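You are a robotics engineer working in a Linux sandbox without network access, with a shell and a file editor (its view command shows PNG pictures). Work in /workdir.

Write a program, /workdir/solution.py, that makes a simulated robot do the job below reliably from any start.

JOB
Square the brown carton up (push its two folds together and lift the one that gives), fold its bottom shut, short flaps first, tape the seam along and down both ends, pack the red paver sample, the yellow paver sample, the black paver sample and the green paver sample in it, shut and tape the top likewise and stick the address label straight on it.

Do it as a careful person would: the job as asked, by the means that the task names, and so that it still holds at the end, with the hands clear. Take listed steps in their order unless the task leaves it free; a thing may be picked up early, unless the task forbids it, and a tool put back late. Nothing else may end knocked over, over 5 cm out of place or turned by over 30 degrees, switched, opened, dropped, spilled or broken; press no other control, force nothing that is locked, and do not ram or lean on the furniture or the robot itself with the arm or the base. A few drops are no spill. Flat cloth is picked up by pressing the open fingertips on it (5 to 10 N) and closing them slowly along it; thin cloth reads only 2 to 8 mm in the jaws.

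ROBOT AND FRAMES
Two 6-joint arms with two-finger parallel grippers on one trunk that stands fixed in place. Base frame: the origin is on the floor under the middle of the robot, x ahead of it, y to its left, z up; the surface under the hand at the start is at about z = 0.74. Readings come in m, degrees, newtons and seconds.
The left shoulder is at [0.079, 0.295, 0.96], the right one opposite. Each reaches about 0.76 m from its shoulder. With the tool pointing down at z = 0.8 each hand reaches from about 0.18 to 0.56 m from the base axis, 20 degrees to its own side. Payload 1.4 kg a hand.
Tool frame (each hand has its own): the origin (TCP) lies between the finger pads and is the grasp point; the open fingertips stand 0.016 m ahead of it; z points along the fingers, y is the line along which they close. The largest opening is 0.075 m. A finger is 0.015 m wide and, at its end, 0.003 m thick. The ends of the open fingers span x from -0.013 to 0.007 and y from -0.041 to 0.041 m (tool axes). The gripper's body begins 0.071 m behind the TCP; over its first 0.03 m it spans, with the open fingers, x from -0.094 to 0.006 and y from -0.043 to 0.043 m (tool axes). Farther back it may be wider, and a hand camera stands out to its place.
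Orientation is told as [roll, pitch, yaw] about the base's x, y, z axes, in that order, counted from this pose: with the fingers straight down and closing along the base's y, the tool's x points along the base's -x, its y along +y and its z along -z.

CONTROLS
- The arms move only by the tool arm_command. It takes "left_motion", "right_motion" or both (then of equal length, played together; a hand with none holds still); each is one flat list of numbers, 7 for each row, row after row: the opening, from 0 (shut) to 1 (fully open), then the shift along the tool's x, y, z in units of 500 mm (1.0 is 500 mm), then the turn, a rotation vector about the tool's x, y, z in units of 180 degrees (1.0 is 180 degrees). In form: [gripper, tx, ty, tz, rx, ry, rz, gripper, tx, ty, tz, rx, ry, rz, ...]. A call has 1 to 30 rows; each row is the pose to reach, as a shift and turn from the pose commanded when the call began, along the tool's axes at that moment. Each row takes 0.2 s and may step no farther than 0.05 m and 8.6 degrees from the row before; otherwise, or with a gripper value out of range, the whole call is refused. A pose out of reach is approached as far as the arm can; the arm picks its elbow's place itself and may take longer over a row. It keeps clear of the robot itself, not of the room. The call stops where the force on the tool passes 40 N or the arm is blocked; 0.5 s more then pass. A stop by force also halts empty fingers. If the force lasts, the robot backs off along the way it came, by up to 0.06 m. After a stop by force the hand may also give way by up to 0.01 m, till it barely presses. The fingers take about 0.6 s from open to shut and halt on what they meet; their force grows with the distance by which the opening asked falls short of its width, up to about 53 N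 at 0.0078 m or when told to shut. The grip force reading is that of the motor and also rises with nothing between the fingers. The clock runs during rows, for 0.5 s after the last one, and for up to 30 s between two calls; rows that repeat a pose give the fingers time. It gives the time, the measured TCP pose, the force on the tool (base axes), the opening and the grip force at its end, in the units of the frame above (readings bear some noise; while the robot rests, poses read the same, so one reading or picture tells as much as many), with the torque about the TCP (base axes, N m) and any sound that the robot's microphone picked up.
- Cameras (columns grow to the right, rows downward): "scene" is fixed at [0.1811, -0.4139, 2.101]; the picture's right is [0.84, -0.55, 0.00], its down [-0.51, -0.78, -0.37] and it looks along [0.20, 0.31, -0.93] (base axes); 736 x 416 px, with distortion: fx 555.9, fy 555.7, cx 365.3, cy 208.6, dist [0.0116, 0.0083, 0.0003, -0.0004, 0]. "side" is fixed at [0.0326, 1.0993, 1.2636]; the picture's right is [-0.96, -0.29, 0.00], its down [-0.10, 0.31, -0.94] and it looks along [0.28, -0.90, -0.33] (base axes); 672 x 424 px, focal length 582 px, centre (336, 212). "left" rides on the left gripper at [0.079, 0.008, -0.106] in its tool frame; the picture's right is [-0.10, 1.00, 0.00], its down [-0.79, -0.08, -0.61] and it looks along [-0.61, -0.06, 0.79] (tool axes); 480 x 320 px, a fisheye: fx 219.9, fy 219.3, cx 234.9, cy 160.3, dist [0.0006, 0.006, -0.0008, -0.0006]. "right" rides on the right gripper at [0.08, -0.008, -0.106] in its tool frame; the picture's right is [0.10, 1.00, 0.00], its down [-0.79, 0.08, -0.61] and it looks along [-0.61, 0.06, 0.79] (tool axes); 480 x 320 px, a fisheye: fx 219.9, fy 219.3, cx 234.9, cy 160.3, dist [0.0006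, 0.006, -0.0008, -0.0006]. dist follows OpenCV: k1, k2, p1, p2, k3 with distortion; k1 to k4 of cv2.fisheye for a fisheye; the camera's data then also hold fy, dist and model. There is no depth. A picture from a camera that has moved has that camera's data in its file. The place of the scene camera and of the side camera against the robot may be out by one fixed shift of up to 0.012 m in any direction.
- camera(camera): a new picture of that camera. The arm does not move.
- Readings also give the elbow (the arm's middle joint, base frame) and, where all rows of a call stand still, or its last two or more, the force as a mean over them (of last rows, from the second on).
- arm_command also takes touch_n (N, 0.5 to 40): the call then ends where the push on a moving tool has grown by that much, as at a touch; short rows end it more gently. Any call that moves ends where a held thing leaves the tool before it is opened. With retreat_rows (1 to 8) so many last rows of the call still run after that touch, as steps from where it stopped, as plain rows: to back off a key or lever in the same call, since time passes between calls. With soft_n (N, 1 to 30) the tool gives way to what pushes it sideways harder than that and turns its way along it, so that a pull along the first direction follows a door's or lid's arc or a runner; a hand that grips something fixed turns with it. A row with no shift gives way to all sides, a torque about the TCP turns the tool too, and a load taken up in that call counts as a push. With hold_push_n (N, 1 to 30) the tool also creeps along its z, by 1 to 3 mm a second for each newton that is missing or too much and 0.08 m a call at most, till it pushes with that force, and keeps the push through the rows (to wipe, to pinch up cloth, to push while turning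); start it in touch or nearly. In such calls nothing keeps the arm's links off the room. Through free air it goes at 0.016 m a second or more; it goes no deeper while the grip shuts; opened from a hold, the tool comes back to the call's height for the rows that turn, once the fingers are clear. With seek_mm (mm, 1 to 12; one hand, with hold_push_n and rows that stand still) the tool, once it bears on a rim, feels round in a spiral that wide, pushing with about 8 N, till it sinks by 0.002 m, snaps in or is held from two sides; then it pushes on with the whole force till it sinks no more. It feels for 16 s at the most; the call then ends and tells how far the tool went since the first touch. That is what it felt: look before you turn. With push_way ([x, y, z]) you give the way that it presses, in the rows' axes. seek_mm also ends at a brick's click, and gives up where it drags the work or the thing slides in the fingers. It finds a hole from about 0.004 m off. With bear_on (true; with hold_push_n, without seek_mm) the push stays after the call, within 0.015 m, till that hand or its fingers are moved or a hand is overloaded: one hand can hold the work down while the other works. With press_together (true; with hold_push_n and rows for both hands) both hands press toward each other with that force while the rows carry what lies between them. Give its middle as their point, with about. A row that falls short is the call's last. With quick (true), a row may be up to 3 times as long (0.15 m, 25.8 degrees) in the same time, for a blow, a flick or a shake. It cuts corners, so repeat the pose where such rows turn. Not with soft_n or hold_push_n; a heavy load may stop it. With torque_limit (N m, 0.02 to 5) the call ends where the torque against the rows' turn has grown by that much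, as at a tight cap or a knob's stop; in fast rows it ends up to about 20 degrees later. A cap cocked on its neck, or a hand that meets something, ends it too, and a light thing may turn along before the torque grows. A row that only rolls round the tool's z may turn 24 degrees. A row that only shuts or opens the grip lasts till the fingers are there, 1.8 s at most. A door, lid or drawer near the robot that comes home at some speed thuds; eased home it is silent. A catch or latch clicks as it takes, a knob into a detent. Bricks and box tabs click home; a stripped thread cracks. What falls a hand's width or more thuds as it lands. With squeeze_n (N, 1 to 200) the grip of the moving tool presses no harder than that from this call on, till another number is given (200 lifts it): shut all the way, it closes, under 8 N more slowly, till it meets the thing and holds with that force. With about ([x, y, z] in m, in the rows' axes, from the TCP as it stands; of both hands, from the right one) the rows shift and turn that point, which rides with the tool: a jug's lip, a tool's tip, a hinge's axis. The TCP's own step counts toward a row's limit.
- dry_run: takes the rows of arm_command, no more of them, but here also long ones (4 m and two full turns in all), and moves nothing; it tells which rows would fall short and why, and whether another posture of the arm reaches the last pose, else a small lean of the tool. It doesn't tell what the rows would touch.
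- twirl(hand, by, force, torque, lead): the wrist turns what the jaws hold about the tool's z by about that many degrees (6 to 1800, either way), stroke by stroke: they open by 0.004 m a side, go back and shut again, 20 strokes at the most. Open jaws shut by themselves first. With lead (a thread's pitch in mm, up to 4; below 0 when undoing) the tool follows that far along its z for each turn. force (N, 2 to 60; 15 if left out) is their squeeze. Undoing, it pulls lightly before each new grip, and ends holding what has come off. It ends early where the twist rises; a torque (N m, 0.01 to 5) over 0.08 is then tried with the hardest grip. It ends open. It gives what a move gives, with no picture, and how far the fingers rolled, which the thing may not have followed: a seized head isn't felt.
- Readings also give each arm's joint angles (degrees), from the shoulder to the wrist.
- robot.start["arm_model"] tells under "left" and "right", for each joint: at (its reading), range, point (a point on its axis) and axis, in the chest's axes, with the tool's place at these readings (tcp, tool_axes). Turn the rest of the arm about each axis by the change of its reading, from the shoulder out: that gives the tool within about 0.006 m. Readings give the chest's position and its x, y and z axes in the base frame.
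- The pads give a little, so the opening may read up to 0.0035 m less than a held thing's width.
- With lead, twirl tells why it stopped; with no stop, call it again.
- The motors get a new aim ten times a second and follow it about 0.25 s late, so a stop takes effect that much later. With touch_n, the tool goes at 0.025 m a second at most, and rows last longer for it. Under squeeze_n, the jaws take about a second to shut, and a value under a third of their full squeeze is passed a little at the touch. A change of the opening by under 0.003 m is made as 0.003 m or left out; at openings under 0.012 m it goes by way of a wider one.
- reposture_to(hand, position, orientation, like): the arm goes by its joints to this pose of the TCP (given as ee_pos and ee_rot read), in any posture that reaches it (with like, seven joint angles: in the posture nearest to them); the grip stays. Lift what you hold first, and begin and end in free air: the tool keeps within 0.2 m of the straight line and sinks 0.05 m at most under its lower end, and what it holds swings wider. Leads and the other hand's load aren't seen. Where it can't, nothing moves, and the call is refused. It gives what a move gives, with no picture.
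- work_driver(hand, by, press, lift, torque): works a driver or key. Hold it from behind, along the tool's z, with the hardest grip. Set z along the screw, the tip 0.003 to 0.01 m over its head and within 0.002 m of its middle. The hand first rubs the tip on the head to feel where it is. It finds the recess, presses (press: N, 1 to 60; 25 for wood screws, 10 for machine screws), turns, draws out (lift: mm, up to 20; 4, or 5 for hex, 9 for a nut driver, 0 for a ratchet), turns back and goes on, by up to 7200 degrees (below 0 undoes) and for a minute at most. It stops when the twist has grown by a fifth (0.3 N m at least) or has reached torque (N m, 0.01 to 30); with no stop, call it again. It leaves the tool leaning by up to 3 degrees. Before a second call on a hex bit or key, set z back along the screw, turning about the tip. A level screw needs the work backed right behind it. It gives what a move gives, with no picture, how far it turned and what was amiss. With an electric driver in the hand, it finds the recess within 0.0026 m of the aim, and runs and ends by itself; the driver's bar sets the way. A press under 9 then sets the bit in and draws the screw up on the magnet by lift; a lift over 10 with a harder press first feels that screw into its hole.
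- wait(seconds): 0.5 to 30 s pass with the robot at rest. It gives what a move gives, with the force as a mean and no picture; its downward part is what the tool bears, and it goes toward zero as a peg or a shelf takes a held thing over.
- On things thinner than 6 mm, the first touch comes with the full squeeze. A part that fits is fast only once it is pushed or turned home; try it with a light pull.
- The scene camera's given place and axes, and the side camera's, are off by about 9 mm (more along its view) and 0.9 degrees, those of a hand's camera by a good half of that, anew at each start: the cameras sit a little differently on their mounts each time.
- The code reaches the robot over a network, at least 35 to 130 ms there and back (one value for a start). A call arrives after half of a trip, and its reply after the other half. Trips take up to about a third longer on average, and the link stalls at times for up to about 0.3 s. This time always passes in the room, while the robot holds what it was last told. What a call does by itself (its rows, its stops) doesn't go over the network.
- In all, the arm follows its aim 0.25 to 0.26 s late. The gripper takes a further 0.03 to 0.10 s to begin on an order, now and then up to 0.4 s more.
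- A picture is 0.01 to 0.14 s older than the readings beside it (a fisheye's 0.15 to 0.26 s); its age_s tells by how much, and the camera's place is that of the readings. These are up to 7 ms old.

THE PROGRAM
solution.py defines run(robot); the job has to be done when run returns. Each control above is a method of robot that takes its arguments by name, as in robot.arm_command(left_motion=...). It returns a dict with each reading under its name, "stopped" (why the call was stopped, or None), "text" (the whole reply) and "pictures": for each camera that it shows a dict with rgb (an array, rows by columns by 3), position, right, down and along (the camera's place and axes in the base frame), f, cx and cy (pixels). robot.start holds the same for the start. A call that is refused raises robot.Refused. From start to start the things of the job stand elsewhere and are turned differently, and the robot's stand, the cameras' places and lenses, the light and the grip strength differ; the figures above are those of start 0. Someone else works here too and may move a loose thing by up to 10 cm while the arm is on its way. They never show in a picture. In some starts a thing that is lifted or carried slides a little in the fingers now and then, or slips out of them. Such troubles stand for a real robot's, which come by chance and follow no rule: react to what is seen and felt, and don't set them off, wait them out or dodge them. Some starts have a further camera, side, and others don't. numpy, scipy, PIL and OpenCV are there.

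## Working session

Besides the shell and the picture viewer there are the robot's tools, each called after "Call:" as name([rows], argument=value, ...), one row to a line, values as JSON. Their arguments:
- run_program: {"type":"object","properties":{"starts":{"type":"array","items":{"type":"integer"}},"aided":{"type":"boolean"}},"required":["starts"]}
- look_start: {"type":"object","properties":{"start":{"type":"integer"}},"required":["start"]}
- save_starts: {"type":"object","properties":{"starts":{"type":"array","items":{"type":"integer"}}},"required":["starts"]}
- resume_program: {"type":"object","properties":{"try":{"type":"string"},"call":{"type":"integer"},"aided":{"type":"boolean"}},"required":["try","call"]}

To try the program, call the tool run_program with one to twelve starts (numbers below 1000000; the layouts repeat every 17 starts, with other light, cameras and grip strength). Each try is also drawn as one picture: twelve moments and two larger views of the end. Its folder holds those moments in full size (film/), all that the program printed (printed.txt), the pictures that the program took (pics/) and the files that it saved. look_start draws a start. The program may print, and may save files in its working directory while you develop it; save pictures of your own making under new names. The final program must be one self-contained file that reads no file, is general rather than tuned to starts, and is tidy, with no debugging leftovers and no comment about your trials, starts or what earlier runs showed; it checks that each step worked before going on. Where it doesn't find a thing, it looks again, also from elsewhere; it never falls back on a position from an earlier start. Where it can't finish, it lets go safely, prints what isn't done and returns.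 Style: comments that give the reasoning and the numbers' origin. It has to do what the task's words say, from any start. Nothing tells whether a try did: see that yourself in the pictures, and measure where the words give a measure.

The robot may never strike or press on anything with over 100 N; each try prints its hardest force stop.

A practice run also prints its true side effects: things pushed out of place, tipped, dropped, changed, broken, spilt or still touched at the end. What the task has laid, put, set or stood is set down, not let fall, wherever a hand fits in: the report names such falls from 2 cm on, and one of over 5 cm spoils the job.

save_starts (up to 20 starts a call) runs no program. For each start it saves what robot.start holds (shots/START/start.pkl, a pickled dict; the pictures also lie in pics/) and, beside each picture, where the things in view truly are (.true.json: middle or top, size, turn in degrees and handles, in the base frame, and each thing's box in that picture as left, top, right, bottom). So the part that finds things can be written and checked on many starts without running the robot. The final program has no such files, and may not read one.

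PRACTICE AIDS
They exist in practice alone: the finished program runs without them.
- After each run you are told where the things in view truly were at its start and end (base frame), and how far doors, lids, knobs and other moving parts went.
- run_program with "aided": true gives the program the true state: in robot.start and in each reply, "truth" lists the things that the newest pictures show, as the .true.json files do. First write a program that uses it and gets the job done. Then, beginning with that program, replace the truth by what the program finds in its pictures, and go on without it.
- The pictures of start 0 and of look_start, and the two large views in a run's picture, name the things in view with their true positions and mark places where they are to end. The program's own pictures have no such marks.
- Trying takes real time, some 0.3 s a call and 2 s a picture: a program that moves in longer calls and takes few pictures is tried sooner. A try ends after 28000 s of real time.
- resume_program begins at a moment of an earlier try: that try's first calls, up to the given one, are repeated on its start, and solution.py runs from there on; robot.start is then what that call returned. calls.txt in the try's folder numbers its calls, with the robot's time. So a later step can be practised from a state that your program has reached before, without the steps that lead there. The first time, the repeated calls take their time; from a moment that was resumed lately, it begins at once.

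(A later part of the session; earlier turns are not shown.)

```bash
cd /workdir/dev; cat kin.py plan.py shape.py flaps.py
```

```text
import numpy as np
from scipy.spatial.transform import Rotation as Rot

X, Y, Z = np.eye(3)
DOWN = np.diag([-1.0, 1.0, -1.0])   # tool axes at roll = pitch = yaw = 0


def vec(*a):
    return np.array(a, float)


def unit(v):
    return np.asarray(v, float) / np.linalg.norm(v)


def rot(axis, deg):
    x, y, z = unit(axis)
    K = np.array([[0, -z, y], [z, 0, -x], [-y, x, 0]])
    a = np.radians(deg)
    return np.eye(3) + np.sin(a) * K + (1 - np.cos(a)) * K @ K


def spin(i, deg):
    """Turns about the i-th axis, for any number of angles."""
    a, j, k = np.radians(deg), (i + 1) % 3, (i + 2) % 3
    R = np.zeros(np.shape(a) + (3, 3))
    R[..., i, i], R[..., j, j], R[..., k, k], R[..., k, j], R[..., j, k] = 1, np.cos(a), np.cos(a), np.sin(a), -np.sin(a)
    return R


def rotvec(R):
    return Rot.from_matrix(R).as_rotvec()


def from_rotvec(w):
    return Rot.from_rotvec(w).as_matrix()


def rpy_to_R(rpy):
    return Rot.from_euler('xyz', rpy, degrees=True).as_matrix() @ DOWN


def R_to_rpy(R):
    return Rot.from_matrix(R @ DOWN).as_euler('xyz', degrees=True)


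def wrap(deg, period=360.0):
    return (deg + period / 2) % period - period / 2


class Pose:
    def __init__(self, p=(0, 0, 0), R=np.eye(3)):
        self.p, self.R = np.array(p, float), np.array(R, float)

    def __matmul__(self, o):
        if isinstance(o, Pose):
            return Pose(self.p + self.R @ o.p, self.R @ o.R)
        return np.asarray(o, float) @ self.R.T + self.p

    def inv(self):
        return Pose(-self.R.T @ self.p, self.R.T)

    def shifted(self, *d):
        return Pose(self.p + np.ravel(d), self.R)

    def along(self, *d):
        return Pose(self.p + self.R @ np.ravel(d), self.R)

    def turned(self, axis, deg, about=None):
        R = rot(axis, deg)
        c = self.p if about is None else np.asarray(about, float)
        return Pose(c + R @ (self.p - c), R @ self.R)

    def toward(self, o, t):
        return Pose(self.p + t * (o.p - self.p), from_rotvec(t * rotvec(o.R @ self.R.T)) @ self.R)

    def gap(self, o):
        return np.linalg.norm(o.p - self.p), np.degrees(np.linalg.norm(rotvec(o.R @ self.R.T)))

    def __repr__(self):
        return '(%.4f %.4f %.4f | %.1f %.1f %.1f)' % (*self.p, *R_to_rpy(self.R))


class Kinematics:
    """Closed-form model of one arm; the lengths are those of robot.start['arm_model']."""
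    SHOULDER, UPPER, FORE, FORE_UP, WRIST, HAND, HAND_X = 0.02, 0.264, 0.245, 0.06, 0.074, 0.1663, 0.044
    LOW = vec(-148, -88, 2, -88, 2, -118)
    HIGH = vec(173, 118, 175, 88, 178, 118)

    def __init__(self, side):
        self.s = -1.0 if side == 'left' else 1.0    # the left arm's readings are mirrored
        self.base = vec(0.06, -0.3 * self.s, 0.96)

    def chain(self, q):
        """For any number of postures: the tool's place and axes, and a point and the axis of every joint."""
        s, q = self.s, np.moveaxis(np.asarray(q, float), -1, 0)
        R1 = spin(2, s * q[0])
        R2 = R1 @ spin(1, q[1])
        R3 = R2 @ spin(1, q[2] - 90)
        R4 = R3 @ spin(1, q[3])
        R5 = R4 @ spin(2, -s * (q[4] - 90))
        R6 = R5 @ spin(0, s * q[5]) @ spin(1, 90.0)
        p2 = self.base + R1[..., 0] * self.SHOULDER
        p3 = p2 + R2[..., 2] * self.UPPER
        p4 = p3 + R3 @ vec(self.FORE, 0, self.FORE_UP)
        p5 = p4 + R4[..., 0] * self.WRIST
        points = np.stack([self.base + 0 * p2, p2, p3, p4, p5, p5], -2)
        axes = np.stack([s * R1[..., 2], R1[..., 1], R1[..., 1], R1[..., 1], -s * R4[..., 2], s * R5[..., 0]], -2)
        return p5 + R6 @ vec(self.HAND_X, 0, self.HAND), R6, points, axes

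    def frames(self, q):
        p, R, points, axes = self.chain(q)
        return Pose(p, R), points, axes

    def forward(self, q):
        return self.frames(q)[0]

    def jacobian(self, q):
        tool, points, axes = self.frames(q)
        return np.vstack([np.cross(axes, tool.p - points).T, axes.T])

    def inverse(self, T):
        """Joint angles (elbow up), or None where the wrist is out of reach; limits are not applied."""
        s = self.s
        w = T @ vec(-self.HAND_X, 0, -self.HAND) - self.base
        a1 = np.degrees(np.arctan2(w[1], w[0]))
        R1 = rot(Z, a1)
        z = R1.T @ T.R[:, 2]
        a5 = np.degrees(np.arcsin(np.clip(z[1], -1, 1)))
        pitch = np.degrees(np.arctan2(-z[2], z[0]))
        pitch = wrap(pitch - 45) + 45
        R5 = R1 @ rot(Y, pitch) @ rot(Z, a5)
        y = R5.T @ T.R[:, 1]
        a6 = np.degrees(np.arctan2(y[2], y[1]))
        r = np.hypot(w[0], w[1]) - self.SHOULDER - self.WRIST * np.cos(np.radians(pitch))
        h = w[2] + self.WRIST * np.sin(np.radians(pitch))
        fore = np.hypot(self.FORE, self.FORE_UP)
        d = np.hypot(r, h)
        c = (d * d - self.UPPER ** 2 - fore ** 2) / (2 * self.UPPER * fore)
        if abs(c) > 1:
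            return None
        bend = np.arccos(c)
        q2 = np.degrees(np.arctan2(r, h) - np.arctan2(fore * np.sin(bend), self.UPPER + fore * c))
        q3 = np.degrees(bend + np.arctan2(self.FORE_UP, self.FORE))
        return vec(s * a1, q2, q3, pitch + 90 - q2 - q3, 90 - s * a5, s * a6)

    def room(self, q):
        """Degrees to the nearest joint limit or to the stretched elbow, where the arm has no lift."""
        return np.minimum(np.minimum(q - self.LOW, self.HIGH - q).min(-1), 0.6 * (q[..., 2] - 22))

    def margin(self, T):
        q = self.inverse(T)
        return -99.0 if q is None else self.room(q)
from shape import *

PLATFORM = (Pose((0.02, 0, 0.70)), vec(0.15, 0.6, 0.20))


def body_balls(arm, Q):
    """Centres (postures x balls x 3) and radii of the hand, its load and the two long links."""
    p, R, P, _ = arm.kin.chain(np.atleast_2d(Q) + arm.offset)
    hand = np.r_[hand_balls(arm.opening * 0.075), arm.carried]
    t = np.linspace(0.15, 1, 6)[:, None]
    links = [P[:, [i]] + t * (P[:, [i + 1]] - P[:, [i]]) for i in (1, 2)]
    centres = np.concatenate([p[:, None] + hand[:, :3] @ R.transpose(0, 2, 1), *links], 1)
    return arm.base @ centres, np.r_[hand[:, 3], [0.042] * 12]


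def apart(arm, Q, other, P):
    """Room between the arms in postures Q and P (one, or as many), beyond what the robot's own guard insists on."""
    (C, r), (D, s) = body_balls(arm, Q), body_balls(other, P)
    r, s = (np.r_[x[:-12] + 0.01, [0.072] * 12] for x in (r, s))
    d2 = (C * C).sum(-1)[..., None] + (D * D).sum(-1)[:, None] - 2 * C @ D.transpose(0, 2, 1)
    return (np.sqrt(np.maximum(d2, 0)) - s - r[:, None]).min((1, 2))


def clearance(arm, Q, blocks, other=None, floor=True):
    C, r = body_balls(arm, Q)
    gap = C[..., 2] - TABLE + (0 if floor else 0.05 * (r < 0.01) + 0.01)
    for T, half in blocks:
        d = np.abs((C - T.p) @ T.R) - half
        gap = np.minimum(gap, np.linalg.norm(np.maximum(d, 0), axis=-1) + np.minimum(d.max(-1), 0))
    gap = (gap - r).min(-1)
    return np.minimum(gap, apart(arm, Q, other, other.q)) if other else gap


def ease(arm, poses, blocks, margin=20.0, room=0.025):
    """1 where the arm has its margin to the joint limits and room to the blocks at all poses; below 0 where it can't be there."""
    Q = [arm.kin.inverse(arm.base.inv() @ T) for T in poses]
    if any(q is None for q in Q):
        return -9.0
    Q = np.array(Q) - arm.offset
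    joints = arm.kin.room(Q).min() / margin
    return min(joints, 1.0, clearance(arm, Q, blocks + [PLATFORM], floor=False).min() / room) if joints > 0 else joints


def route(arm, T, blocks, other=None, room=0.028):
    """Joint-space corners of a way to T that keeps `room` from everything, less only near its two ends."""
    q0, q1 = arm.joints_for(arm.goal), arm.joints_for(T)
    if q1 is None:
        raise Failed('the %s hand cannot reach its place' % arm.side)
    ends = np.minimum(0.7 * clearance(arm, [q0, q1], blocks, other), clearance(arm, [q0, q1], blocks, other)) - 0.002
    reach = vec(0.4, 0.45, 0.35, 0.25, 0.2, 0.1) * np.pi / 180      # metres that a degree moves the hand
    far = lambda a, b: np.linalg.norm((a - b) * reach, axis=-1)

    def free(a, b):
        Q = np.linspace(a, b, int(far(a, b) / 0.012) + 2)
        need = np.minimum(room, np.minimum(ends[0] + 0.15 * far(Q, q0), ends[1] + 0.15 * far(Q, q1)))
        return (clearance(arm, Q, blocks, other) >= need).all()

    if free(q0, q1):
        return [q1]
    # Corners to try: the two ends lifted or drawn back, the straight way with the shoulder raised, and random postures round it.
    backed = [arm.joints_for(E.along(0, 0, -back).shifted(0, 0, up)) for E in (arm.goal, T) for back in (0, 0.06) for up in (0.06, 0.12, 0.2)]
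    backed = [q for q in backed if q is not None] + [q - lift * np.eye(6)[1] for q in np.linspace(q0, q1, 7) for lift in (10, 20, 32)]
    rng, n = np.random.default_rng(0), 900
    V = q0 + np.clip(rng.uniform(-0.3, 1.3, (n, 1)), 0, 1) * (q1 - q0) + rng.normal(0, 1, (n, 6)) * rng.choice([6, 12, 25], (n, 1))
    V = np.concatenate([np.reshape(backed, (-1, 6)), V])
    keep = (arm.kin.room(V) > 4) & (clearance(arm, V, blocks, other) > room)
    rank = (far(V, q0) + far(V, q1)) * (np.arange(len(V)) >= len(backed))
    V = V[keep][np.argsort(rank[keep])][:150]
    outs, ins = [v for v in V if free(q0, v)], [v for v in V if free(v, q1)]
    pairs = sorted(((a, b) for a in outs for b in ins), key=lambda p: far(q0, p[0]) + far(*p) + far(p[1], q1))
    for a, b in pairs[:150] + pairs[150::9]:
        if free(a, b):
            return [a, b, q1] if far(a, b) else [a, q1]
    if room > 0.012:
        return route(arm, T, blocks, other, room / 2)
    raise Failed('the %s hand finds no free way' % arm.side)


def way(rig, arm, T, blocks):
    path = []
    for q in route(arm, T, blocks + [PLATFORM], rig.other(arm)):
        path += arm.swing(arm.pose_of(q), start=path[-1] if path else None)
    return path[:-1] + [T]


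def travel(rig, arm, T, blocks, *then, v=0.1):
    path = way(rig, arm, T, blocks)
    if not arm.unsure:
        return rig.move({arm: path + through(T, then, v)})
    stop = rig.move({arm: path})
    rig.resync(arm)
    return stop or (rig.go(arm, *then, v=v) if then else None)
from core import *


def hand_balls(width):
    """The hand as balls (x, y, z, radius) in its tool frame."""
    h = width / 2
    finger = [(-0.003, 0.002, 0.012, 0.004), (-0.004, 0.003, -0.005, 0.006), (-0.002, 0.007, -0.03, 0.007), (-0.025, 0.007, -0.03, 0.007),
              (-0.004, 0.013, -0.06, 0.011), (-0.04, 0.012, -0.055, 0.011), (-0.08, 0.013, -0.07, 0.011)]
    balls = [(x, s * (h + y), z, r) for x, y, z, r in finger for s in (-1, 1)]
    balls += [(x, y, -0.086, 0.015) for x in (-0.009, -0.044, -0.079) for y in (-0.03, 0, 0.03)]
    balls += [(-0.044, 0, -0.125, 0.033), (-0.044, 0, -0.166, 0.042), (0.083, 0, -0.112, 0.02), (0.05, 0, -0.115, 0.01), (0.02, 0, -0.115, 0.012)]
    return np.array(balls)


def placed(T, balls):
    return np.c_[T @ balls[:, :3], balls[:, 3]]


def arm_balls(kin, T, width):
    q = kin.inverse(T)
    if q is None:
        return placed(T, hand_balls(width))
    P = kin.frames(q)[1]
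    links = [(*(a + t * (b - a)), 0.042) for a, b in ((P[1], P[2]), (P[2], P[3])) for t in np.linspace(0.15, 1, 6)]
    return np.r_[placed(T, hand_balls(width)), links]


GUN_BALLS = np.array([(0, 0, z, 0.013) for z in (-0.014, 0.014)] + [(-0.105 + 0.03 * np.cos(a), 0.06 + 0.03 * np.sin(a), 0, 0.03) for a in np.arange(8) * np.pi / 4]
                     + [(x, 0.033, 0, 0.018) for x in np.linspace(-0.28, -0.17, 5)] + [(-0.04, 0.018, z, 0.018) for z in (-0.012, 0.012)])


def between(a, b):
    return (np.linalg.norm(a[:, None, :3] - b[:, :3], axis=-1) - a[:, None, 3] - b[:, 3]).min()


def from_block(balls, T, half):
    d = np.abs(T.inv() @ balls[:, :3]) - half
    return np.linalg.norm(np.maximum(d, 0), axis=1) + np.minimum(d.max(1), 0) - balls[:, 3]


def aim(azimuth, dip, roll=0.0):
    """Tool axes with the fingers pointing toward azimuth, dip degrees below the level; at roll 0 they close level and the camera is below."""
    return rot(Z, azimuth) @ rot(Y, dip - 90) @ DOWN @ rot(Z, roll)


def tip_at(p, R):
    return Pose(np.asarray(p) - R @ TIP, R)
from plan import *

LONG, WIDE, FLAP = 0.112, 0.0766, 0.075     # half length and half width to the walls' middles; a flap's depth
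SIDES = {'right': 0, 'far': 90, 'left': 180, 'near': -90}


def hinge(side, angle, H):
    """Frame on a flap's hinge, z up the flap; at angle 0 (standing) it has the box's axes."""
    turn = Pose(R=rot(Z, SIDES[side]))
    return turn @ Pose((LONG if side in ('left', 'right') else WIDE, 0, H), rot(Y, -angle)) @ turn.inv()


def on_flap(side, angle, H, radius, across, R, off=0.004):
    """Hand with its tip on the outer face of a flap, and the direction in which it pushes."""
    F, out = hinge(side, angle, H), rot(Z, SIDES[side]) @ X
    return tip_at(F @ (off * out + across * np.abs(np.cross(Z, out)) + radius * Z), R), -F.R @ out


def pinch(side, angle, H, radius=0.05):
    return hinge(side, angle, H) @ Pose((-0.06, 0, radius), aim(0, 50))


def fork(H, tilt, rise=0.0, out=0.0):
    """Jaws, 0.04 m open, astride the near flap. They tilt about the spot where the inner fingertip holds the left short flap down:
    well away from the slit beside that flap, where it would wedge, and close to its hinge, where it bears hard enough not to slip."""
    return Pose((0, 0.036 - WIDE, H - 0.009), rot(X, -tilt)) @ tip_at((-0.086, -0.023 - out, 0.006 + rise), aim(0, 38))


def straddle(H, y=0.0, rise=0.0):
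    return tip_at((-0.07, y, H + 0.008 + rise), aim(0, 45))
```

```bash
cd /workdir/dev; cat see.py cam.py reg.py harness.py
```

```text
from flaps import *
from collections import namedtuple
from scipy.optimize import minimize

# Lowest and highest log_colour of each kind of surface, counted from the table's green.
COLOURS = {'card': ((-1.6, -0.24, 0.28), (0.5, 0.02, 1.4)), 'red': ((-1.3, -0.9, 0.34), (0.4, -0.24, 1.6)),
           'yellow': ((-0.8, 0.02, 0.5), (0.7, 0.4, 1.6)), 'green': ((-0.9, 0.07, -0.15), (0.4, 0.4, 0.3)),
           'black': ((-1.7, -0.3, -0.07), (-0.24, -0.09, 0.2)), 'white': ((0.35, -0.3, -0.25), (2, 0, 0.25)),
           'table': ((-0.75, -0.22, -0.13), (0.35, 0.07, 0.25))}
BLEND = vec(0.12, 0.05, 0.1)


def likeness(picture, kind):
    low, high = (np.float32(v) for v in COLOURS[kind])
    inside = (np.minimum(picture.colour - low, high - picture.colour) / np.float32(BLEND)).min(-1)
    return np.clip(inside + 0.5, 0, 1)


def evidence(picture, kind):
    """+1 where a pixel speaks for a thing of that kind, -1 where against it, 0 where an arm is in the way."""
    own = likeness(picture, kind)
    against = np.minimum(likeness(picture, 'table'), 1 - own) if kind == 'card' else 1 - own
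    return (own - against) * picture.free


def table_green(pictures):
    grid, found = Grid(0.004), []
    for p in pictures:
        C = blur(log_colour(p.sample(p.rgb, grid.points(TABLE))), 1.0)
        C = C[table_mask(C) & (np.linalg.norm(grid.xy - p.pose.p[:2], axis=-1) < 1.6 * (p.pose.p[2] - TABLE))]
        found.append(C[C[:, 1] >= np.median(C[:, 1])] if len(C) else C)
    return np.median(np.concatenate(found), 0)


def prepare(picture, green, balls):
    """Colours counted from the table's, and the pixels that the arms (balls) leave free."""
    C = log_colour(picture.rgb) - np.float32(green)
    S = blur(C, 2.0)
    table = (np.abs(S[..., 1]) < 0.04) & (np.abs(S[..., 2]) < 0.07)
    if picture.fisheye and table.mean() > 0.03:     # the hand cameras set their exposure anew for each picture
        C[..., 0] -= np.percentile(S[..., 0][table], 55)
    near = np.linalg.norm(balls[:, None, :3] - balls[:, :3], axis=-1) < 0.05
    balls = ((balls[:, None] + balls) / 2)[np.triu(near)]
    local = picture.pose.inv() @ balls[:, :3]
    dist = np.linalg.norm(local, axis=1)
    free = np.ones(C.shape[:2], np.uint8)
    for (u, v), r, d, z in zip(picture.lens(local), balls[:, 3], dist, local[:, 2]):
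        if z > 0.25 * d and d > r + 0.03:
            cv2.circle(free, (int(u), int(v)), int(picture.f[0] * (r + 0.004 + 0.006 * d) / d * 1.1), 0, -1)
    if picture.fisheye:
        v, u = np.indices(free.shape)
        free[np.hypot(u - picture.c[0], v - picture.c[1]) > 1.03 * picture.f[0]] = 0
    picture.colour, picture.free = C, free.astype(np.float32)
    return picture


def on_table(x, y, yaw):
    return Pose((x, y, TABLE), rot(Z, yaw))


def yaw_of(T):
    return np.degrees(np.arctan2(T.R[1, 0], T.R[0, 0]))


def brick(x, y, z):
    return np.array([(a, b, c) for a in x for b in y for c in z])


def drum(x, y, r, z):
    return np.array([(x + r * np.cos(a), y + r * np.sin(a), c) for a in np.arange(16) * np.pi / 8 for c in z])


# Things as lists of convex parts, standing on z = 0.
PAVER = [brick((-0.0375, 0.0375), (-0.0225, 0.0225), (0, 0.035))]
LABEL = [brick((-0.057, 0.057), (-0.038, 0.038), (0.075,))]
GUN = [drum(-0.105, 0.06, 0.037, (0.055,)), brick((-0.295, -0.164), (0.022, 0.044), (0.013, 0.045))]
FLAT = [brick((-0.11, 0.26), (-0.124, 0.124), (0, 0.007))]


def lying(corner):
    """The opened carton on its front wall; corner is the angle at its left fold."""
    a = np.radians(np.clip(corner, 2, 110))
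    top = 0.153 * vec(np.cos(a), 0, np.sin(a))
    floor = brick((-LONG, LONG), (-0.124, 0.124), (0,))
    return [np.r_[floor, floor + top]]


def standing(H, flaps, corner=90):
    """Four walls up to H, and those flaps that stand or lean at a given angle."""
    skew = np.array([[1, 0, 0], [np.cos(np.radians(corner)), np.sin(np.radians(corner)), 0], [0, 0, 1]])
    parts = []
    for side, turn in SIDES.items():
        out, across = ((LONG, WIDE) if turn % 180 == 0 else (WIDE, LONG))
        R = rot(Z, turn)
        parts.append(brick((out - 0.0015, out + 0.0015), (-across, across), (0, H)) @ R.T)
        if side in flaps:
            parts.append(hinge(side, flaps[side], H) @ (brick((-0.0015, 0.0015), (0.003 - across, across - 0.003), (0, FLAP)) @ R.T))
    if not flaps:
        parts = [np.concatenate(parts)]
    return [p @ skew for p in parts]


class Window:
    """A picture's evidence as a plain pinhole camera at its place sees it, aimed at a ball of the room."""

    def __init__(self, picture, kind, centre, radius, step):
        z = centre - picture.pose.p
        d = np.linalg.norm(z)
        x = unit(np.cross(picture.pose.R[:, 1], z))
        self.pose, self.f = Pose(picture.pose.p, np.column_stack([x, np.cross(z / d, x), z / d])), d / step
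        self.half = int(self.f * min(radius / np.sqrt(max(d * d - radius * radius, 1e-6)), 1.5))
        v, u = np.indices((2 * self.half + 1,) * 2) - self.half
        self.image = picture.sample(evidence(picture, kind), self.pose @ np.stack([u, v, 0 * u + self.f], -1))

    def cover(self, parts):
        mask = np.zeros(self.image.shape, np.uint8)
        for part in parts:
            P = (part - self.pose.p) @ self.pose.R
            uv = (P[:, :2] / np.maximum(P[:, 2:], 0.01) * self.f + self.half) * 16
            cv2.fillConvexPoly(mask, cv2.convexHull(uv.astype(np.int32)), 1, shift=4)
        return mask > 0


Fit = namedtuple('Fit', 'pose values share area')


def fit(pictures, kind, shape, guess, extra=(), reach=0.03):
    """Pose on the table at which shape(*extra) best covers the pixels of its kind; extra holds (guess, spread) in degrees.
    Also gives the extra values and the share of the thing's visible pixels that have its colour."""
    parts = shape(*(e[0] for e in extra))
    points = np.concatenate(parts)
    centre = (points.min(0) + points.max(0)) / 2
    size = np.linalg.norm(points - centre, axis=1).max()
    step = 0.0005 + size / 200
    windows = [Window(p, kind, guess @ centre, size + reach, step) for p in pictures]
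    scale = vec(0.01, 0.01, np.degrees(0.01 / size), *(e[1] for e in extra))

    def place(z):
        x = z * scale
        return guess @ Pose().turned(Z, x[2], centre).shifted(x[0], x[1], 0), x[3:] + [e[0] for e in extra]

    def covered(z):
        T, values = place(z)
        placed_parts = [T @ p for p in (shape(*values) if extra else parts)]
        return np.concatenate([w.image[w.cover(placed_parts)] for w in windows])

    # What the pictures leave open stays near the guess: a step of one scale costs as much as a strip 1 mm wide along the thing.
    cost = lambda z: (np.hypot(z, 0.3).sum() * size * 0.001 / step ** 2) - covered(z).sum()
    z = np.zeros(len(scale))
    for wide in (reach / 0.02, 0.5):
        z = minimize(cost, z, method='Nelder-Mead', options=dict(initial_simplex=np.r_[[z], z + wide * np.eye(len(z))], xatol=0.03, fatol=1e9)).x
    w = covered(z)
    return Fit(*place(z), w[w > 0].sum() / max(np.abs(w).sum(), 0.2 * len(w) / len(windows), 1), w.sum() * step ** 2)


def search(pictures, kind, parts, turns, allowed, skip=()):
    """Best place for a thing, by the outline of its top, among the places that allowed(xy) passes; skip lists blocks that it cannot be in."""
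    grid = Grid(0.004, (0.12, 0.85))
    P = grid.points(TABLE + max(p[:, 2].max() for p in parts))
    total, count = 0, 0.3
    for p in pictures:
        steep = np.float32(np.linalg.norm(P[..., :2] - p.pose.p[:2], axis=-1) < 1.2 * (p.pose.p[2] - P[0, 0, 2]))
        total, count = total + p.sample(evidence(p, kind), P) * steep, count + p.sample(p.free, P) * steep
    seen = np.float32(total / count)
    for T, half in skip:
        seen[(np.abs((P - T.p) @ T.R)[..., :2] < half[:2]).all(-1)] = -0.3
    n = int(max(np.linalg.norm(p[:, :2], axis=1).max() for p in parts) / grid.step) + 5
    best, barred = [], ~allowed(grid.xy)
    for yaw in turns:
        inside = np.zeros((2 * n + 1,) * 2, np.uint8)
        for p in parts:
            cv2.fillConvexPoly(inside, cv2.convexHull(np.int32(np.round((p @ rot(Z, yaw).T)[:, 1::-1] / grid.step)) + n), 1)
        ring = np.float32(dilate(inside, 4) & ~dilate(inside, 1))
        score = cv2.filter2D(seen, -1, inside / np.float32(inside.sum()) - 0.6 * ring / ring.sum(), borderType=cv2.BORDER_CONSTANT) - 9 * barred
        best.append((score.max(), *grid.xy[np.unravel_index(score.argmax(), score.shape)], yaw))
    return on_table(*max(best)[1:])


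def table_limits(scene):
    """x of the table's near edge (the first row of the map that is largely green) and of the white board behind the work."""
    grid = Grid(0.004, (0.12, 0.9), (-0.45, 0.3))
    P, x = grid.points(TABLE), grid.xy[:, 0, 0]
    green = scene.sample(np.float32(blur(scene.colour, 1.0)[..., 1] > -0.08), P).mean(1)
    white = scene.sample(likeness(scene, 'white') * scene.free, P)[:, grid.xy[0, :, 1] < -0.03].mean(1)
    edge = x[np.argmax(green > 0.25)]
    return edge, np.r_[x[(white > 0.15) & (x > edge + 0.35)], edge + 0.5].min()
import cv2
from kin import *

TABLE = 0.74


class Picture:
    """A picture with its lens and its pose (x right, y down, z along the view)."""

    def __init__(self, d):
        self.rgb = np.asarray(d['rgb'])
        self.f = vec(d['f'], d.get('fy', d['f']))
        self.c = vec(d['cx'], d['cy'])
        self.fisheye = d.get('model') == 'fisheye'
        self.dist = np.asarray(d.get('dist', np.zeros(5)), float)
        axes = Rot.from_matrix(np.column_stack([d['right'], d['down'], d['along']])).as_matrix()
        self.pose = Pose(d['position'], axes)
        self.size = self.rgb.shape[1::-1]

    def lens(self, P):
        """Pixels of points given in the camera's own frame."""
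        x, y, z = P[..., 0], P[..., 1], P[..., 2]
        k = self.dist
        if self.fisheye:
            r = np.hypot(x, y) + 1e-12
            a = np.arctan2(r, z)
            a2 = a * a
            s = a * (1 + a2 * (k[0] + a2 * (k[1] + a2 * (k[2] + a2 * k[3])))) / r
            u, v = x * s, y * s
        else:
            z = np.maximum(z, 1e-3)
            x, y = x / z, y / z
            r2 = np.minimum(x * x + y * y, 1.5)
            s = 1 + r2 * (k[0] + r2 * (k[1] + r2 * k[4]))
            u = x * s + 2 * k[2] * x * y + k[3] * (r2 + 2 * x * x)
            v = y * s + k[2] * (r2 + 2 * y * y) + 2 * k[3] * x * y
        return np.stack([u, v], -1) * self.f + self.c

    def project(self, P, pose=None):
        pose = pose or self.pose
        return self.lens((np.asarray(P, float) - pose.p) @ pose.R)

    def local_rays(self, uv):
        uv = np.asarray(uv, float)
        want = (uv - self.c) / self.f
        n = want.copy()
        for _ in range(5):
            if self.fisheye:
                a = np.linalg.norm(n, axis=-1, keepdims=True) + 1e-12
                d = np.concatenate([n * np.sin(a) / a, np.cos(a)], -1)
            else:
                d = np.concatenate([n, np.ones_like(n[..., :1])], -1)
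            n = n + want - (self.lens(d) - self.c) / self.f
        return d / np.linalg.norm(d, axis=-1, keepdims=True)

    def on_level(self, uv, z, pose=None):
        pose = pose or self.pose
        d = self.local_rays(uv) @ pose.R.T
        return pose.p + d * ((z - pose.p[2]) / d[..., 2])[..., None]

    def sample(self, image, P, pose=None):
        uv = self.project(P, pose).astype(np.float32)
        return cv2.remap(image, uv[..., 0], uv[..., 1], cv2.INTER_LINEAR)


class Grid:
    """A map of the table: rows run along base x, columns along base y."""

    def __init__(self, step=0.002, x=(0.15, 0.90), y=(-0.80, 0.55)):
        self.step, self.origin = step, vec(x[0], y[0])
        self.xy = np.stack(np.meshgrid(np.arange(*x, step), np.arange(*y, step), indexing='ij'), -1)

    def points(self, z):
        return np.concatenate([self.xy, np.full(self.xy.shape[:2] + (1,), z)], -1)

    def world(self, rc, z):
        xy = self.origin + np.asarray(rc, float) * self.step
        return np.concatenate([xy, np.full(xy.shape[:-1] + (1,), z)], -1)

    def cell(self, P):
        return (np.asarray(P)[..., :2] - self.origin) / self.step
from cam import *
from scipy.optimize import least_squares


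def blur(a, s):
    return cv2.GaussianBlur(a, (0, 0), s)


def disc(r):
    return cv2.getStructuringElement(cv2.MORPH_ELLIPSE, (2 * r + 1, 2 * r + 1))


def erode(m, r):
    return cv2.erode(m.astype(np.uint8), disc(r)) > 0


def dilate(m, r):
    return cv2.dilate(m.astype(np.uint8), disc(r)) > 0


def log_colour(rgb):
    """Log brightness, green against magenta, and red against blue: a colour cast only shifts them."""
    L = np.log(rgb.astype(np.float32) + 6)
    return np.stack([L.mean(-1), L[..., 1] - (L[..., 0] + L[..., 2]) / 2, L[..., 0] - L[..., 2]], -1)


def table_mask(C):
    """Where a map shows the bare table: its green paint and the grey patches worn into it."""
    S = blur(C, 1.0)
    green = (S[..., 1] > 0.11) & (S[..., 0] > 3.9) & (np.abs(S[..., 2]) < 0.45)
    if green.sum() < 300:
        return green
    L, g, rb = np.median(S[green], 0)
    near = blur(green.astype(np.float32), 12) > 0.08
    ok = (np.abs(S[..., 0] - L) < 0.33) & (S[..., 1] > g - 0.27) & (S[..., 1] < g + 0.12) & (np.abs(S[..., 2] - rb - 0.04) < 0.17)
    ok = cv2.morphologyEx((ok & near).astype(np.uint8), cv2.MORPH_CLOSE, disc(2))
    return erode(ok, 3)


def texture(picture, grid, pose=None):
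    pose = pose or picture.pose
    P = grid.points(TABLE)
    C = log_colour(picture.sample(picture.rgb, P, pose))
    mask = table_mask(C)
    rise = pose.p[2] - TABLE
    if picture.fisheye:
        mask &= np.linalg.norm(P[..., :2] - pose.p[:2], axis=-1) < 1.6 * rise
    w = mask.astype(np.float32)
    F = []
    for k, fine, coarse in ((0, 0.9, 4.0), (1, 1.3, 7.0)):
        d = blur(C[..., k] * w, fine) / (blur(w, fine) + 1e-6) - blur(C[..., k] * w, coarse) / (blur(w, coarse) + 1e-6)
        s = d[mask].std() if mask.any() else 1.0
        F.append(np.clip(d / s, -3, 3) * w)
    return np.stack(F, -1), mask


def match_patches(F, mask, ref, half, reach, stride):
    """Cells of F and the cells of ref that look like them."""
    out = []
    n = half + reach
    ref = cv2.copyMakeBorder(ref, n, n, n, n, cv2.BORDER_CONSTANT)
    for r in range(half, F.shape[0] - half, stride):
        for c in range(half, F.shape[1] - half, stride):
            m = mask[r - half:r + half + 1, c - half:c + half + 1]
            if m.mean() < 0.5:
                continue
            t = F[r - half:r + half + 1, c - half:c + half + 1]
            s = cv2.matchTemplate(ref[r:r + 2 * n + 1, c:c + 2 * n + 1], t, cv2.TM_CCORR)
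            e = cv2.matchTemplate((ref[r:r + 2 * n + 1, c:c + 2 * n + 1] ** 2).sum(-1), m.astype(np.float32), cv2.TM_CCORR)
            s = s / np.sqrt((t * t).sum() * np.maximum(e, m.sum() * 0.8))
            i, j = np.unravel_index(s.argmax(), s.shape)
            if s[i, j] < 0.3 or not (0 < i < 2 * reach and 0 < j < 2 * reach):
                continue
            di = (s[i + 1, j] - s[i - 1, j]) / (4 * s[i, j] - 2 * s[i + 1, j] - 2 * s[i - 1, j])
            dj = (s[i, j + 1] - s[i, j - 1]) / (4 * s[i, j] - 2 * s[i, j + 1] - 2 * s[i, j - 1])
            mr, mc = np.argwhere(m).mean(0) - half
            out.append((r + mr, c + mc, r + mr + i + di - reach, c + mc + j + dj - reach, s[i, j]))
    return np.array(out).reshape(-1, 5)


def nudged(pose, x):
    return Pose(pose.p + x[:3], from_rotvec(x[3:6]) @ pose.R)


def locate(picture, ref, grid, guess=None, near=False):
    """True pose of a hand camera over the table map ref, and the pairs (pixel, table point) behind it."""
    guess = guess or picture.pose
    pose = guess
    for half, reach, stride, tol in ((12, 6, 12, 0.003), (12, 3, 10, 0.0018)) if near else ((16, 28, 14, 0.008), (12, 8, 12, 0.003)):
        F, mask = texture(picture, grid, pose)
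        m = match_patches(F, mask, ref, half, reach, stride)
        if len(m) < 8:
            return None
        uv = picture.project(grid.world(m[:, :2], TABLE), pose)
        P = grid.world(m[:, 2:4], TABLE)
        keep = np.ones(len(m), bool)
        if reach > 10:
            _, inl = cv2.estimateAffinePartial2D(m[:, :2].copy(), m[:, 2:4].copy(), ransacReprojThreshold=tol / grid.step)
            keep = inl.ravel() > 0
        rays = picture.local_rays(uv)

        def miss(x):
            T = nudged(guess, x)
            d = rays @ T.R.T
            return (T.p + d * ((TABLE - T.p[2]) / d[:, 2])[:, None] - P)[:, :2]
        x = np.r_[pose.p - guess.p, rotvec(pose.R @ guess.R.T)]
        x = least_squares(lambda x: np.r_[miss(x)[keep].ravel() / tol * 2, x[:3] / 0.03, x[3:] / 0.12], x, loss='cauchy', x_scale=0.01).x
        pose = nudged(guess, x)
        err = np.linalg.norm(miss(x), axis=1)
        keep = err < tol
    return pose, uv[keep], P[keep], len(m), np.median(err)
"""Practice harness: logs, extra pictures, checkpoints."""
import sys, glob, os
os.environ.setdefault('OMP_NUM_THREADS', '1')
sys.path.insert(0, '/workdir/dev')
import job, core, see
from job import *
from dbg import *
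from xh import body
cv2.setNumThreads(1)
HELP = ('look', 'travel', 'park', 'release', 'roll', 'look', 'views', 'carrying', '<lambda>', '<listcomp>', 'place_hands')
def where():
    f = sys._getframe(1)
    while f and (not f.f_code.co_filename.endswith('job.py') or f.f_code.co_name in HELP): f = f.f_back
    return f'{f.f_code.co_name}:{f.f_lineno}' if f else '?'
def xyz(T): return '(%.3f %.3f %.0f)' % (*T.p[:2], yaw_of(T))
def true_pose(name, near):
    T = S['truth'] or []
    key = dict(label='address label', carton='brown carton', gun='red tape gun').get(name, 'paver sample')
    c = [t for t in T if t['name'] == key]
    if not c: return None
    t = min(c, key=lambda t: np.linalg.norm(np.array(t['centre'][:2]) - near.p[:2]))
    P = on_table(*t['centre'][:2], t['yaw'] + 90 * (name not in ('gun', 'carton')))
    return (P.along(0.1415, -0.051, 0) if name == 'gun' else P), t.get('tilt'), t['centre'][2]
J = dict(snaps={}, job=None)
_move, _spot, _box, _fit = Rig.move, Job.spot_in, Job.see_box, job.fit
def move(rig, paths, *a, **kw):
    j, w = J['job'], where(); heard = len(rig.heard)
    try: stop = _move(rig, paths, *a, **kw)
    except Failed as e: say(w, 'EXC', e); raise
    B = j.box or Pose()
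    txt = [f"{a.side[0]} e{(B.R.T @ (a.at.p - a.goal.p) * 1000).round().astype(int)} F{(B.R.T @ a.force).round().astype(int)} w{a.width * 1000:.1f}" for a in rig.arms if a in paths or np.abs(getattr(a.goal, 'bears', (0 * Z,))[0]).max() > 0]
    if not w.startswith('survey'): say(w, *txt, 'STOP ' + stop[:90] if stop else '', rig.heard[heard:][:60])
    for key, cams in J['snaps'].items():
        if w.startswith(key): look(j, w.replace(':', ''), *cams)
    return stop
def look(j, tag, *cams):
    cams = [c for c in cams or ('side',) if c != 'side' or 'side' in J['cams']] or ['scene']
    snap(j.rig, tag, *cams)
    b = body()
    say('  snap', tag, b and xyz(b)[:-1] + ' z%.0f)' % (1000 * thing('brown carton left wall')['centre'][2]), angles())
def spot_in(j, pictures, name):
    ok = _spot(j, pictures, name)
    t = name in j.at and true_pose(name, j.at[name])
    say('  SEE', name, ok, name in j.at and xyz(j.at[name]), t and ('err', ((j.at[name].p - t[0].p)[:2] * 1000).round().astype(int), round(wrap(yaw_of(j.at[name]) - yaw_of(t[0]), 180)), 'tilt', t[1]), 'share %.2f' % J['share'])
    return ok
def fit_(pictures, kind, shape, guess, extra=(), **kw):
    r = _fit(pictures, kind, shape, guess, extra, **kw); J['share'] = r[2]
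    if kind == 'white' and where().startswith('label'): say('  LABEL', xyz(J['job'].box.inv() @ r[0]), 'share %.2f' % r[2], thing('address label'))
    if extra:
        b = body(); c = thing('brown carton')
        say('  FIT', where(), 'guess', xyz(guess), 'got', xyz(r[0]), np.round(r[1]), 'share %.2f' % r[2], 'true', b and xyz(b), c and (c['centre'], c['yaw'], c['tilt']), 'wall', wall()[0], angles())
    return r
Rig.move, Job.spot_in, job.fit = move, spot_in, fit_
def plan_of(j):
    out = []
    for name, step in j.steps():
        out += [(name + ' short', j.fold_short_flaps), (name + ' long', j.fold_long_flaps)] if step == j.shut else [(name, step)]
    return out
def make(last=99, snaps={}, hook=None, ends=('scene', 'side')):
    @guarded
    def run(robot):
        J['snaps'], first = snaps, 0
        if robot.start.get('time_s', 0) > 0:
            key = np.r_[robot.start['time_s'], robot.start['left_ee_pos'], robot.start['right_ee_pos']]
            found = min(glob.glob('/workdir/runs/*/ck_*.key'), key=lambda f: np.abs(np.loadtxt(f) - key).max())
            run_, name = found.split('/')[-2], found.split('/')[-1][3:-4]
            j = restore(run_, name, robot); first = int(name); J['cams'] = j.cams; say('resumed', found, np.abs(np.loadtxt(found) - key).max())
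        else:
            j = S['obj'] = Job(robot); j.cams = J['cams'] = list(robot.start['pictures'])
        J['job'] = j
        for a in j.rig.arms: a.unsure = getattr(a, 'unsure', False)
        for k, v in vars(Job(robot)).items(): vars(j).setdefault(k, v)
        if hook: hook(j)
        for i, (name, step) in list(enumerate(plan_of(j)))[first:last + 1]:
            say('=== STEP', i, name)
            try: step()
            except Exception as e:
                print('FAILED', i, name, [f'{f.name}:{f.lineno}' for f in traceback.extract_tb(e.__traceback__) if f.filename.endswith('job.py')], repr(e)[:120])
                say(traceback.format_exc()[-500:]); look(j, 'fail', 'scene', 'side', 'left', 'right'); checkpoint('crash', j)
                return
            if name.startswith('tape') and J.get('legs'):
                L = j.rig.left; L.opening = 1
                try: j.travel(L, j.box @ tip_at((-0.17, 0, j.H + 0.04), aim(0, 55))); look(j, 'leg%02d' % i, 'left'); j.park(L)
                except Failed as e: say('no leg view', e)
            if i: look(j, 'end%02d' % i, *ends)
            r = j.rig.call('wait', seconds=0.5)
            checkpoint('%02d' % (i + 1), j); np.savetxt('ck_%02d.key' % (i + 1), np.r_[r['time_s'], r['left_ee_pos'], r['right_ee_pos']])
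        print('done to', i)
    return run
```

```bash
cd /workdir; cat dev/show.py; cat dev/dry.py; cat dev/dryall.sh; cat dev/ed.py; ls runs | tail -30
```

```text
"""Compact view of a run's log: python dev/show.py RUN [from-regex] [max lines]"""
import sys, re, glob
d = sorted(glob.glob('/workdir/runs/' + (sys.argv[1] if len(sys.argv) > 1 else '') + '*'))[-1]
lines = open(d + '/log.txt').read().split('\n'); pat = sys.argv[2] if len(sys.argv) > 2 else ''; n = int(sys.argv[3]) if len(sys.argv) > 3 else 200
i = next((i for i, l in enumerate(lines) if re.search(pat, l)), 0); out = []
def flaps(l):
    v = dict(re.findall(r'(\w+)=(-?\d+)', l))
    return ' '.join(f'{k}{v[k]}' for k in ('lw', 'rbf', 'lbf', 'fbf', 'Kbf', 'rtf', 'ltf', 'ftf', 'Ktf') if k in v and (abs(int(v[k])) > 2 or k == 'lw'))
for l in lines[i:]:
    if not l.startswith('[') or 'checkpoint' in l and 'crash' in l or 'Traceback' in l: continue
    l = re.sub(r'\[ +', '[', re.sub(r' +', ' ', l))
    if ' snap ' in l:
        m = re.search(r'\((.*?)\)', l); t = ' | ' + (m.group(1).replace('0.', '.') if m else '') + ' ' + flaps(l)
        if out: out[-1] += t
        continue
    if ' ODD ' in l and 'stopped' in l: continue
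    if ' FIT ' in l: l = re.sub(r' wall .*', '', l)[:150].replace('0.', '.')
    out.append(l.replace('fold_right_flap', 'SR').replace('fold_left_flap', 'SL').replace('fold_long_flaps', 'G').replace("('err', array(", 'err').replace(' w0.0', '').rstrip()[:190])
print(d); print('\n'.join(out[:n]))
"""Offline run of the whole job on the known layouts with a perfect robot and perfect sight."""
import sys, pickle, time, traceback; sys.path.insert(0, '/workdir/dev')
import job, dbg
from job import *
from fake import Fake
LAY = pickle.load(open('/workdir/dev/layouts.pkl', 'rb'))
GUESS = {9: (0.24, 0.72), 13: (0.24, 0.72), 14: (0.31, 0.78), 15: (0.21, 0.68), 16: (0.25, 0.72)}
class Pic:
    free = np.ones((2, 2), np.float32); colour = np.zeros((2, 2, 3), np.float32)
    def sample(self, im, P): return np.zeros(P.shape[:-1])
class Bot(Fake):
    def reply(self, **kw):
        r = super().reply(**kw)
        for s in self.T:
            if self.w[s] < 1e-6 and getattr(self, 'job', None):
                f = sys._getframe(1); name = None
                while f:
                    if f.f_code.co_name == 'take' and f.f_locals['arm'].side == s: name = f.f_locals['name']
                    f = f.f_back
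                a = getattr(self.job.rig, s); name = name or (a in self.job.held and self.job.held[a][0])
                if name: r[s + '_grip_width'] = 0.022 if name == 'gun' else 0.045
        return r
    def sync(self): pass
    def arm_command(self, **kw):
        self.rig = None; r = super().arm_command(**kw); r['heard'] = 'rip snap'; return r
def nocarry(a, Q, fixed):
    C, r = body_balls(a, Q); n = len(hand_balls(0))
    g = np.where((r < 0.01) | ((np.arange(len(r)) >= n) & (r < 0.04)), 1, C[..., 2] - TABLE + 0.01 - r).min()
    return min(g, *(min(from_block(np.c_[c, r], T, h).min() for c in C) for T, h in fixed))
t8 = np.linspace(0, 1, 8)[:, None]
def links(a, q):
    T, P, A = a.kin.frames(q); p = [P[2], P[3], P[4], T @ vec(-0.044, 0, -0.07), T.p]
    return np.array([a + t8 * (b - a) for a, b in zip(p, p[1:])])
OK = np.array([[148, 142, 140, 133], [142, 138, 131, 131], [140, 131, 115, 92], [133, 131, 92, 45]]) / 1000
def guard(a, b): return (np.linalg.norm(a[:, None, :, None] - b[None, :, None], axis=-1).min((2, 3)) - OK).min()
def watch(j, bot):
    rig, move = j.rig, j.rig.move; bot.seen = []
    def spy(paths, **kw):
        r = move(paths, **kw)
        f = sys._getframe(1)
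        while f and (not f.f_code.co_filename.endswith('job.py') or f.f_code.co_name in ('travel', 'park', 'release', 'roll')): f = f.f_back
        if f and hasattr(j, 'wall'):
            fixed = j.blocks('box', 'carton', 'gun', *PAVERS, *['label'] * (f.f_code.co_name == 'stick_label')) + [PLATFORM]
            n = max(map(len, paths.values())); idx = sorted({*range(0, n, 2), n - 1})
            Q = {a: np.array([a.joints_for(paths[a][min(i, len(paths[a]) - 1)] if a in paths else a.goal) for i in idx]) for a in rig.arms}
            B = [body_balls(a, Q[a]) for a in rig.arms]
            gap = min(between(*[np.c_[C[i], r] for C, r in B]) for i in range(len(idx)))
            if len(paths) == 2 or 1: gap = min(gap, 0.012 + min(guard(*[links(a, Q[a][i]) for a in rig.arms]) for i in range(len(idx))))
            bot.seen.append((f'{f.f_code.co_name}:{f.f_lineno}', {a.side: int(a.kin.room(Q[a]).min()) for a in paths}, gap, bot.t, min(nocarry(a, Q[a], fixed) for a in paths)))
        for a in rig.arms: a.q = a.joints_for(a.goal)
        return r
    rig.move = spy
class Dry(Job):
    def look(self, *a): return [Pic()]
    def find(self, name, *a):
        return True
    def see_tube(self, F, corner, *a): return F, corner
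    def see_box(self, flaps, *a, corner=None): return corner or 0
    def survey(self):
        T, lim = LAY[self.lay]; self.edge, self.wall = lim or GUESS[self.lay]; p = list(PAVERS)
        self.at['gun'] = on_table(0.53, -0.57, 10).along(0.1415, -0.051, 0)
        for t in T:
            x, y = t['centre'][:2]
            if t['name'] == 'paver sample': self.at[p.pop(0)] = on_table(x, y, t['yaw'] + 90)
            if t['name'] == 'address label': self.at['label'] = on_table(x, y, t['yaw'] + 90)
            if t['name'] == 'brown carton': self.at['carton'] = on_table(x, y, t['yaw'])
            if t['name'] == 'red tape gun': self.at['gun'] = on_table(x, y, t['yaw']).along(0.1415, -0.051, 0)
        self.rig.park()
job.fit = lambda pictures, kind, shape, guess, extra=(), **k: Fit(guess, [e[0] for e in extra], 1, 1)
def dry(lay, verbose=True):
    bot = Bot(pickle.load(open('/workdir/shots/9/start.pkl', 'rb'))); j = Dry(bot); j.lay = lay; bot.job, bot.rig = j, j.rig; t0 = time.time(); err = ''; watch(j, bot)
    try:
        for name, step in j.steps(): step()
    except Failed as e: err = 'FAILED %s %s: %s' % (name, [f'{f.name}:{f.lineno}' for f in traceback.extract_tb(e.__traceback__) if f.filename.endswith('job.py')], e)
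    except Exception: err = traceback.format_exc()[-700:]
    f = lambda T: '(%.2f %.2f %.0f)' % (*T.p[:2], yaw_of(T))
    bad = {}
    for n, m, gap, t, g in bot.seen:
        for k, v, lim in [(s[0], v, 10) for s, v in m.items()] + [('gap', int(gap * 1000), 20), ('fix', int(g * 1000), 10)]:
            if v < lim: bad[n + k] = min(v, bad.get(n + k, 99))
    print(lay, f(j.spot), f(j.flat_spot), hasattr(j, 'gun_spot') and f(j.gun_spot), 't', round(bot.t), 'cpu', round(time.time() - t0), 'puts', sum(l[0].startswith('put') for l in bot.seen) // 4, 'nudges', sum(l[0].startswith('nudge') for l in bot.seen), 'slides', sum(l[0].startswith('slide') for l in bot.seen), ' '.join(f'{k}={v}' for k, v in bad.items()), err, flush=True)
    return bot, j
if __name__ == '__main__':
    for lay in map(int, sys.argv[1:]): dry(lay)
cd /workdir/dev; export OMP_NUM_THREADS=1 OPENBLAS_NUM_THREADS=1; echo ${@:-0 1 2 3 4 5 6 7 8 9 10 11 12 13 14 15 16} | tr ' ' '\n' | xargs -P2 -n1 python dry.py 2>&1 | sort -n
def sub(path, old, new, cnt=1):
    s = open(path).read()
    assert s.count(old) >= 1, (path, old[:70])
    open(path, 'w').write(s.replace(old, new) if cnt == 0 else s.replace(old, new, cnt))
def between(path, a, b, new):
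    s = open(path).read(); i = s.index(a); j = s.index(b, i)
    open(path, 'w').write(s[:i] + new + s[j:])
J, SEE, C, FL, PL, SH = ('/workdir/dev/%s.py' % n for n in ('job', 'see', 'core', 'flaps', 'plan', 'shape'))
075_start67
076_start52
077_start68
077_start69
077_start70
077_start71
077_start73
077_start74
077_start76
077_start78
077_start81
077_start82
077_start83
077_start84
078_start70
079_start70
080_start70
081_start70
082_start100
082_start101
082_start85
082_start86
082_start87
082_start88
082_start89
082_start90
082_start92
082_start95
082_start98
082_start99
```

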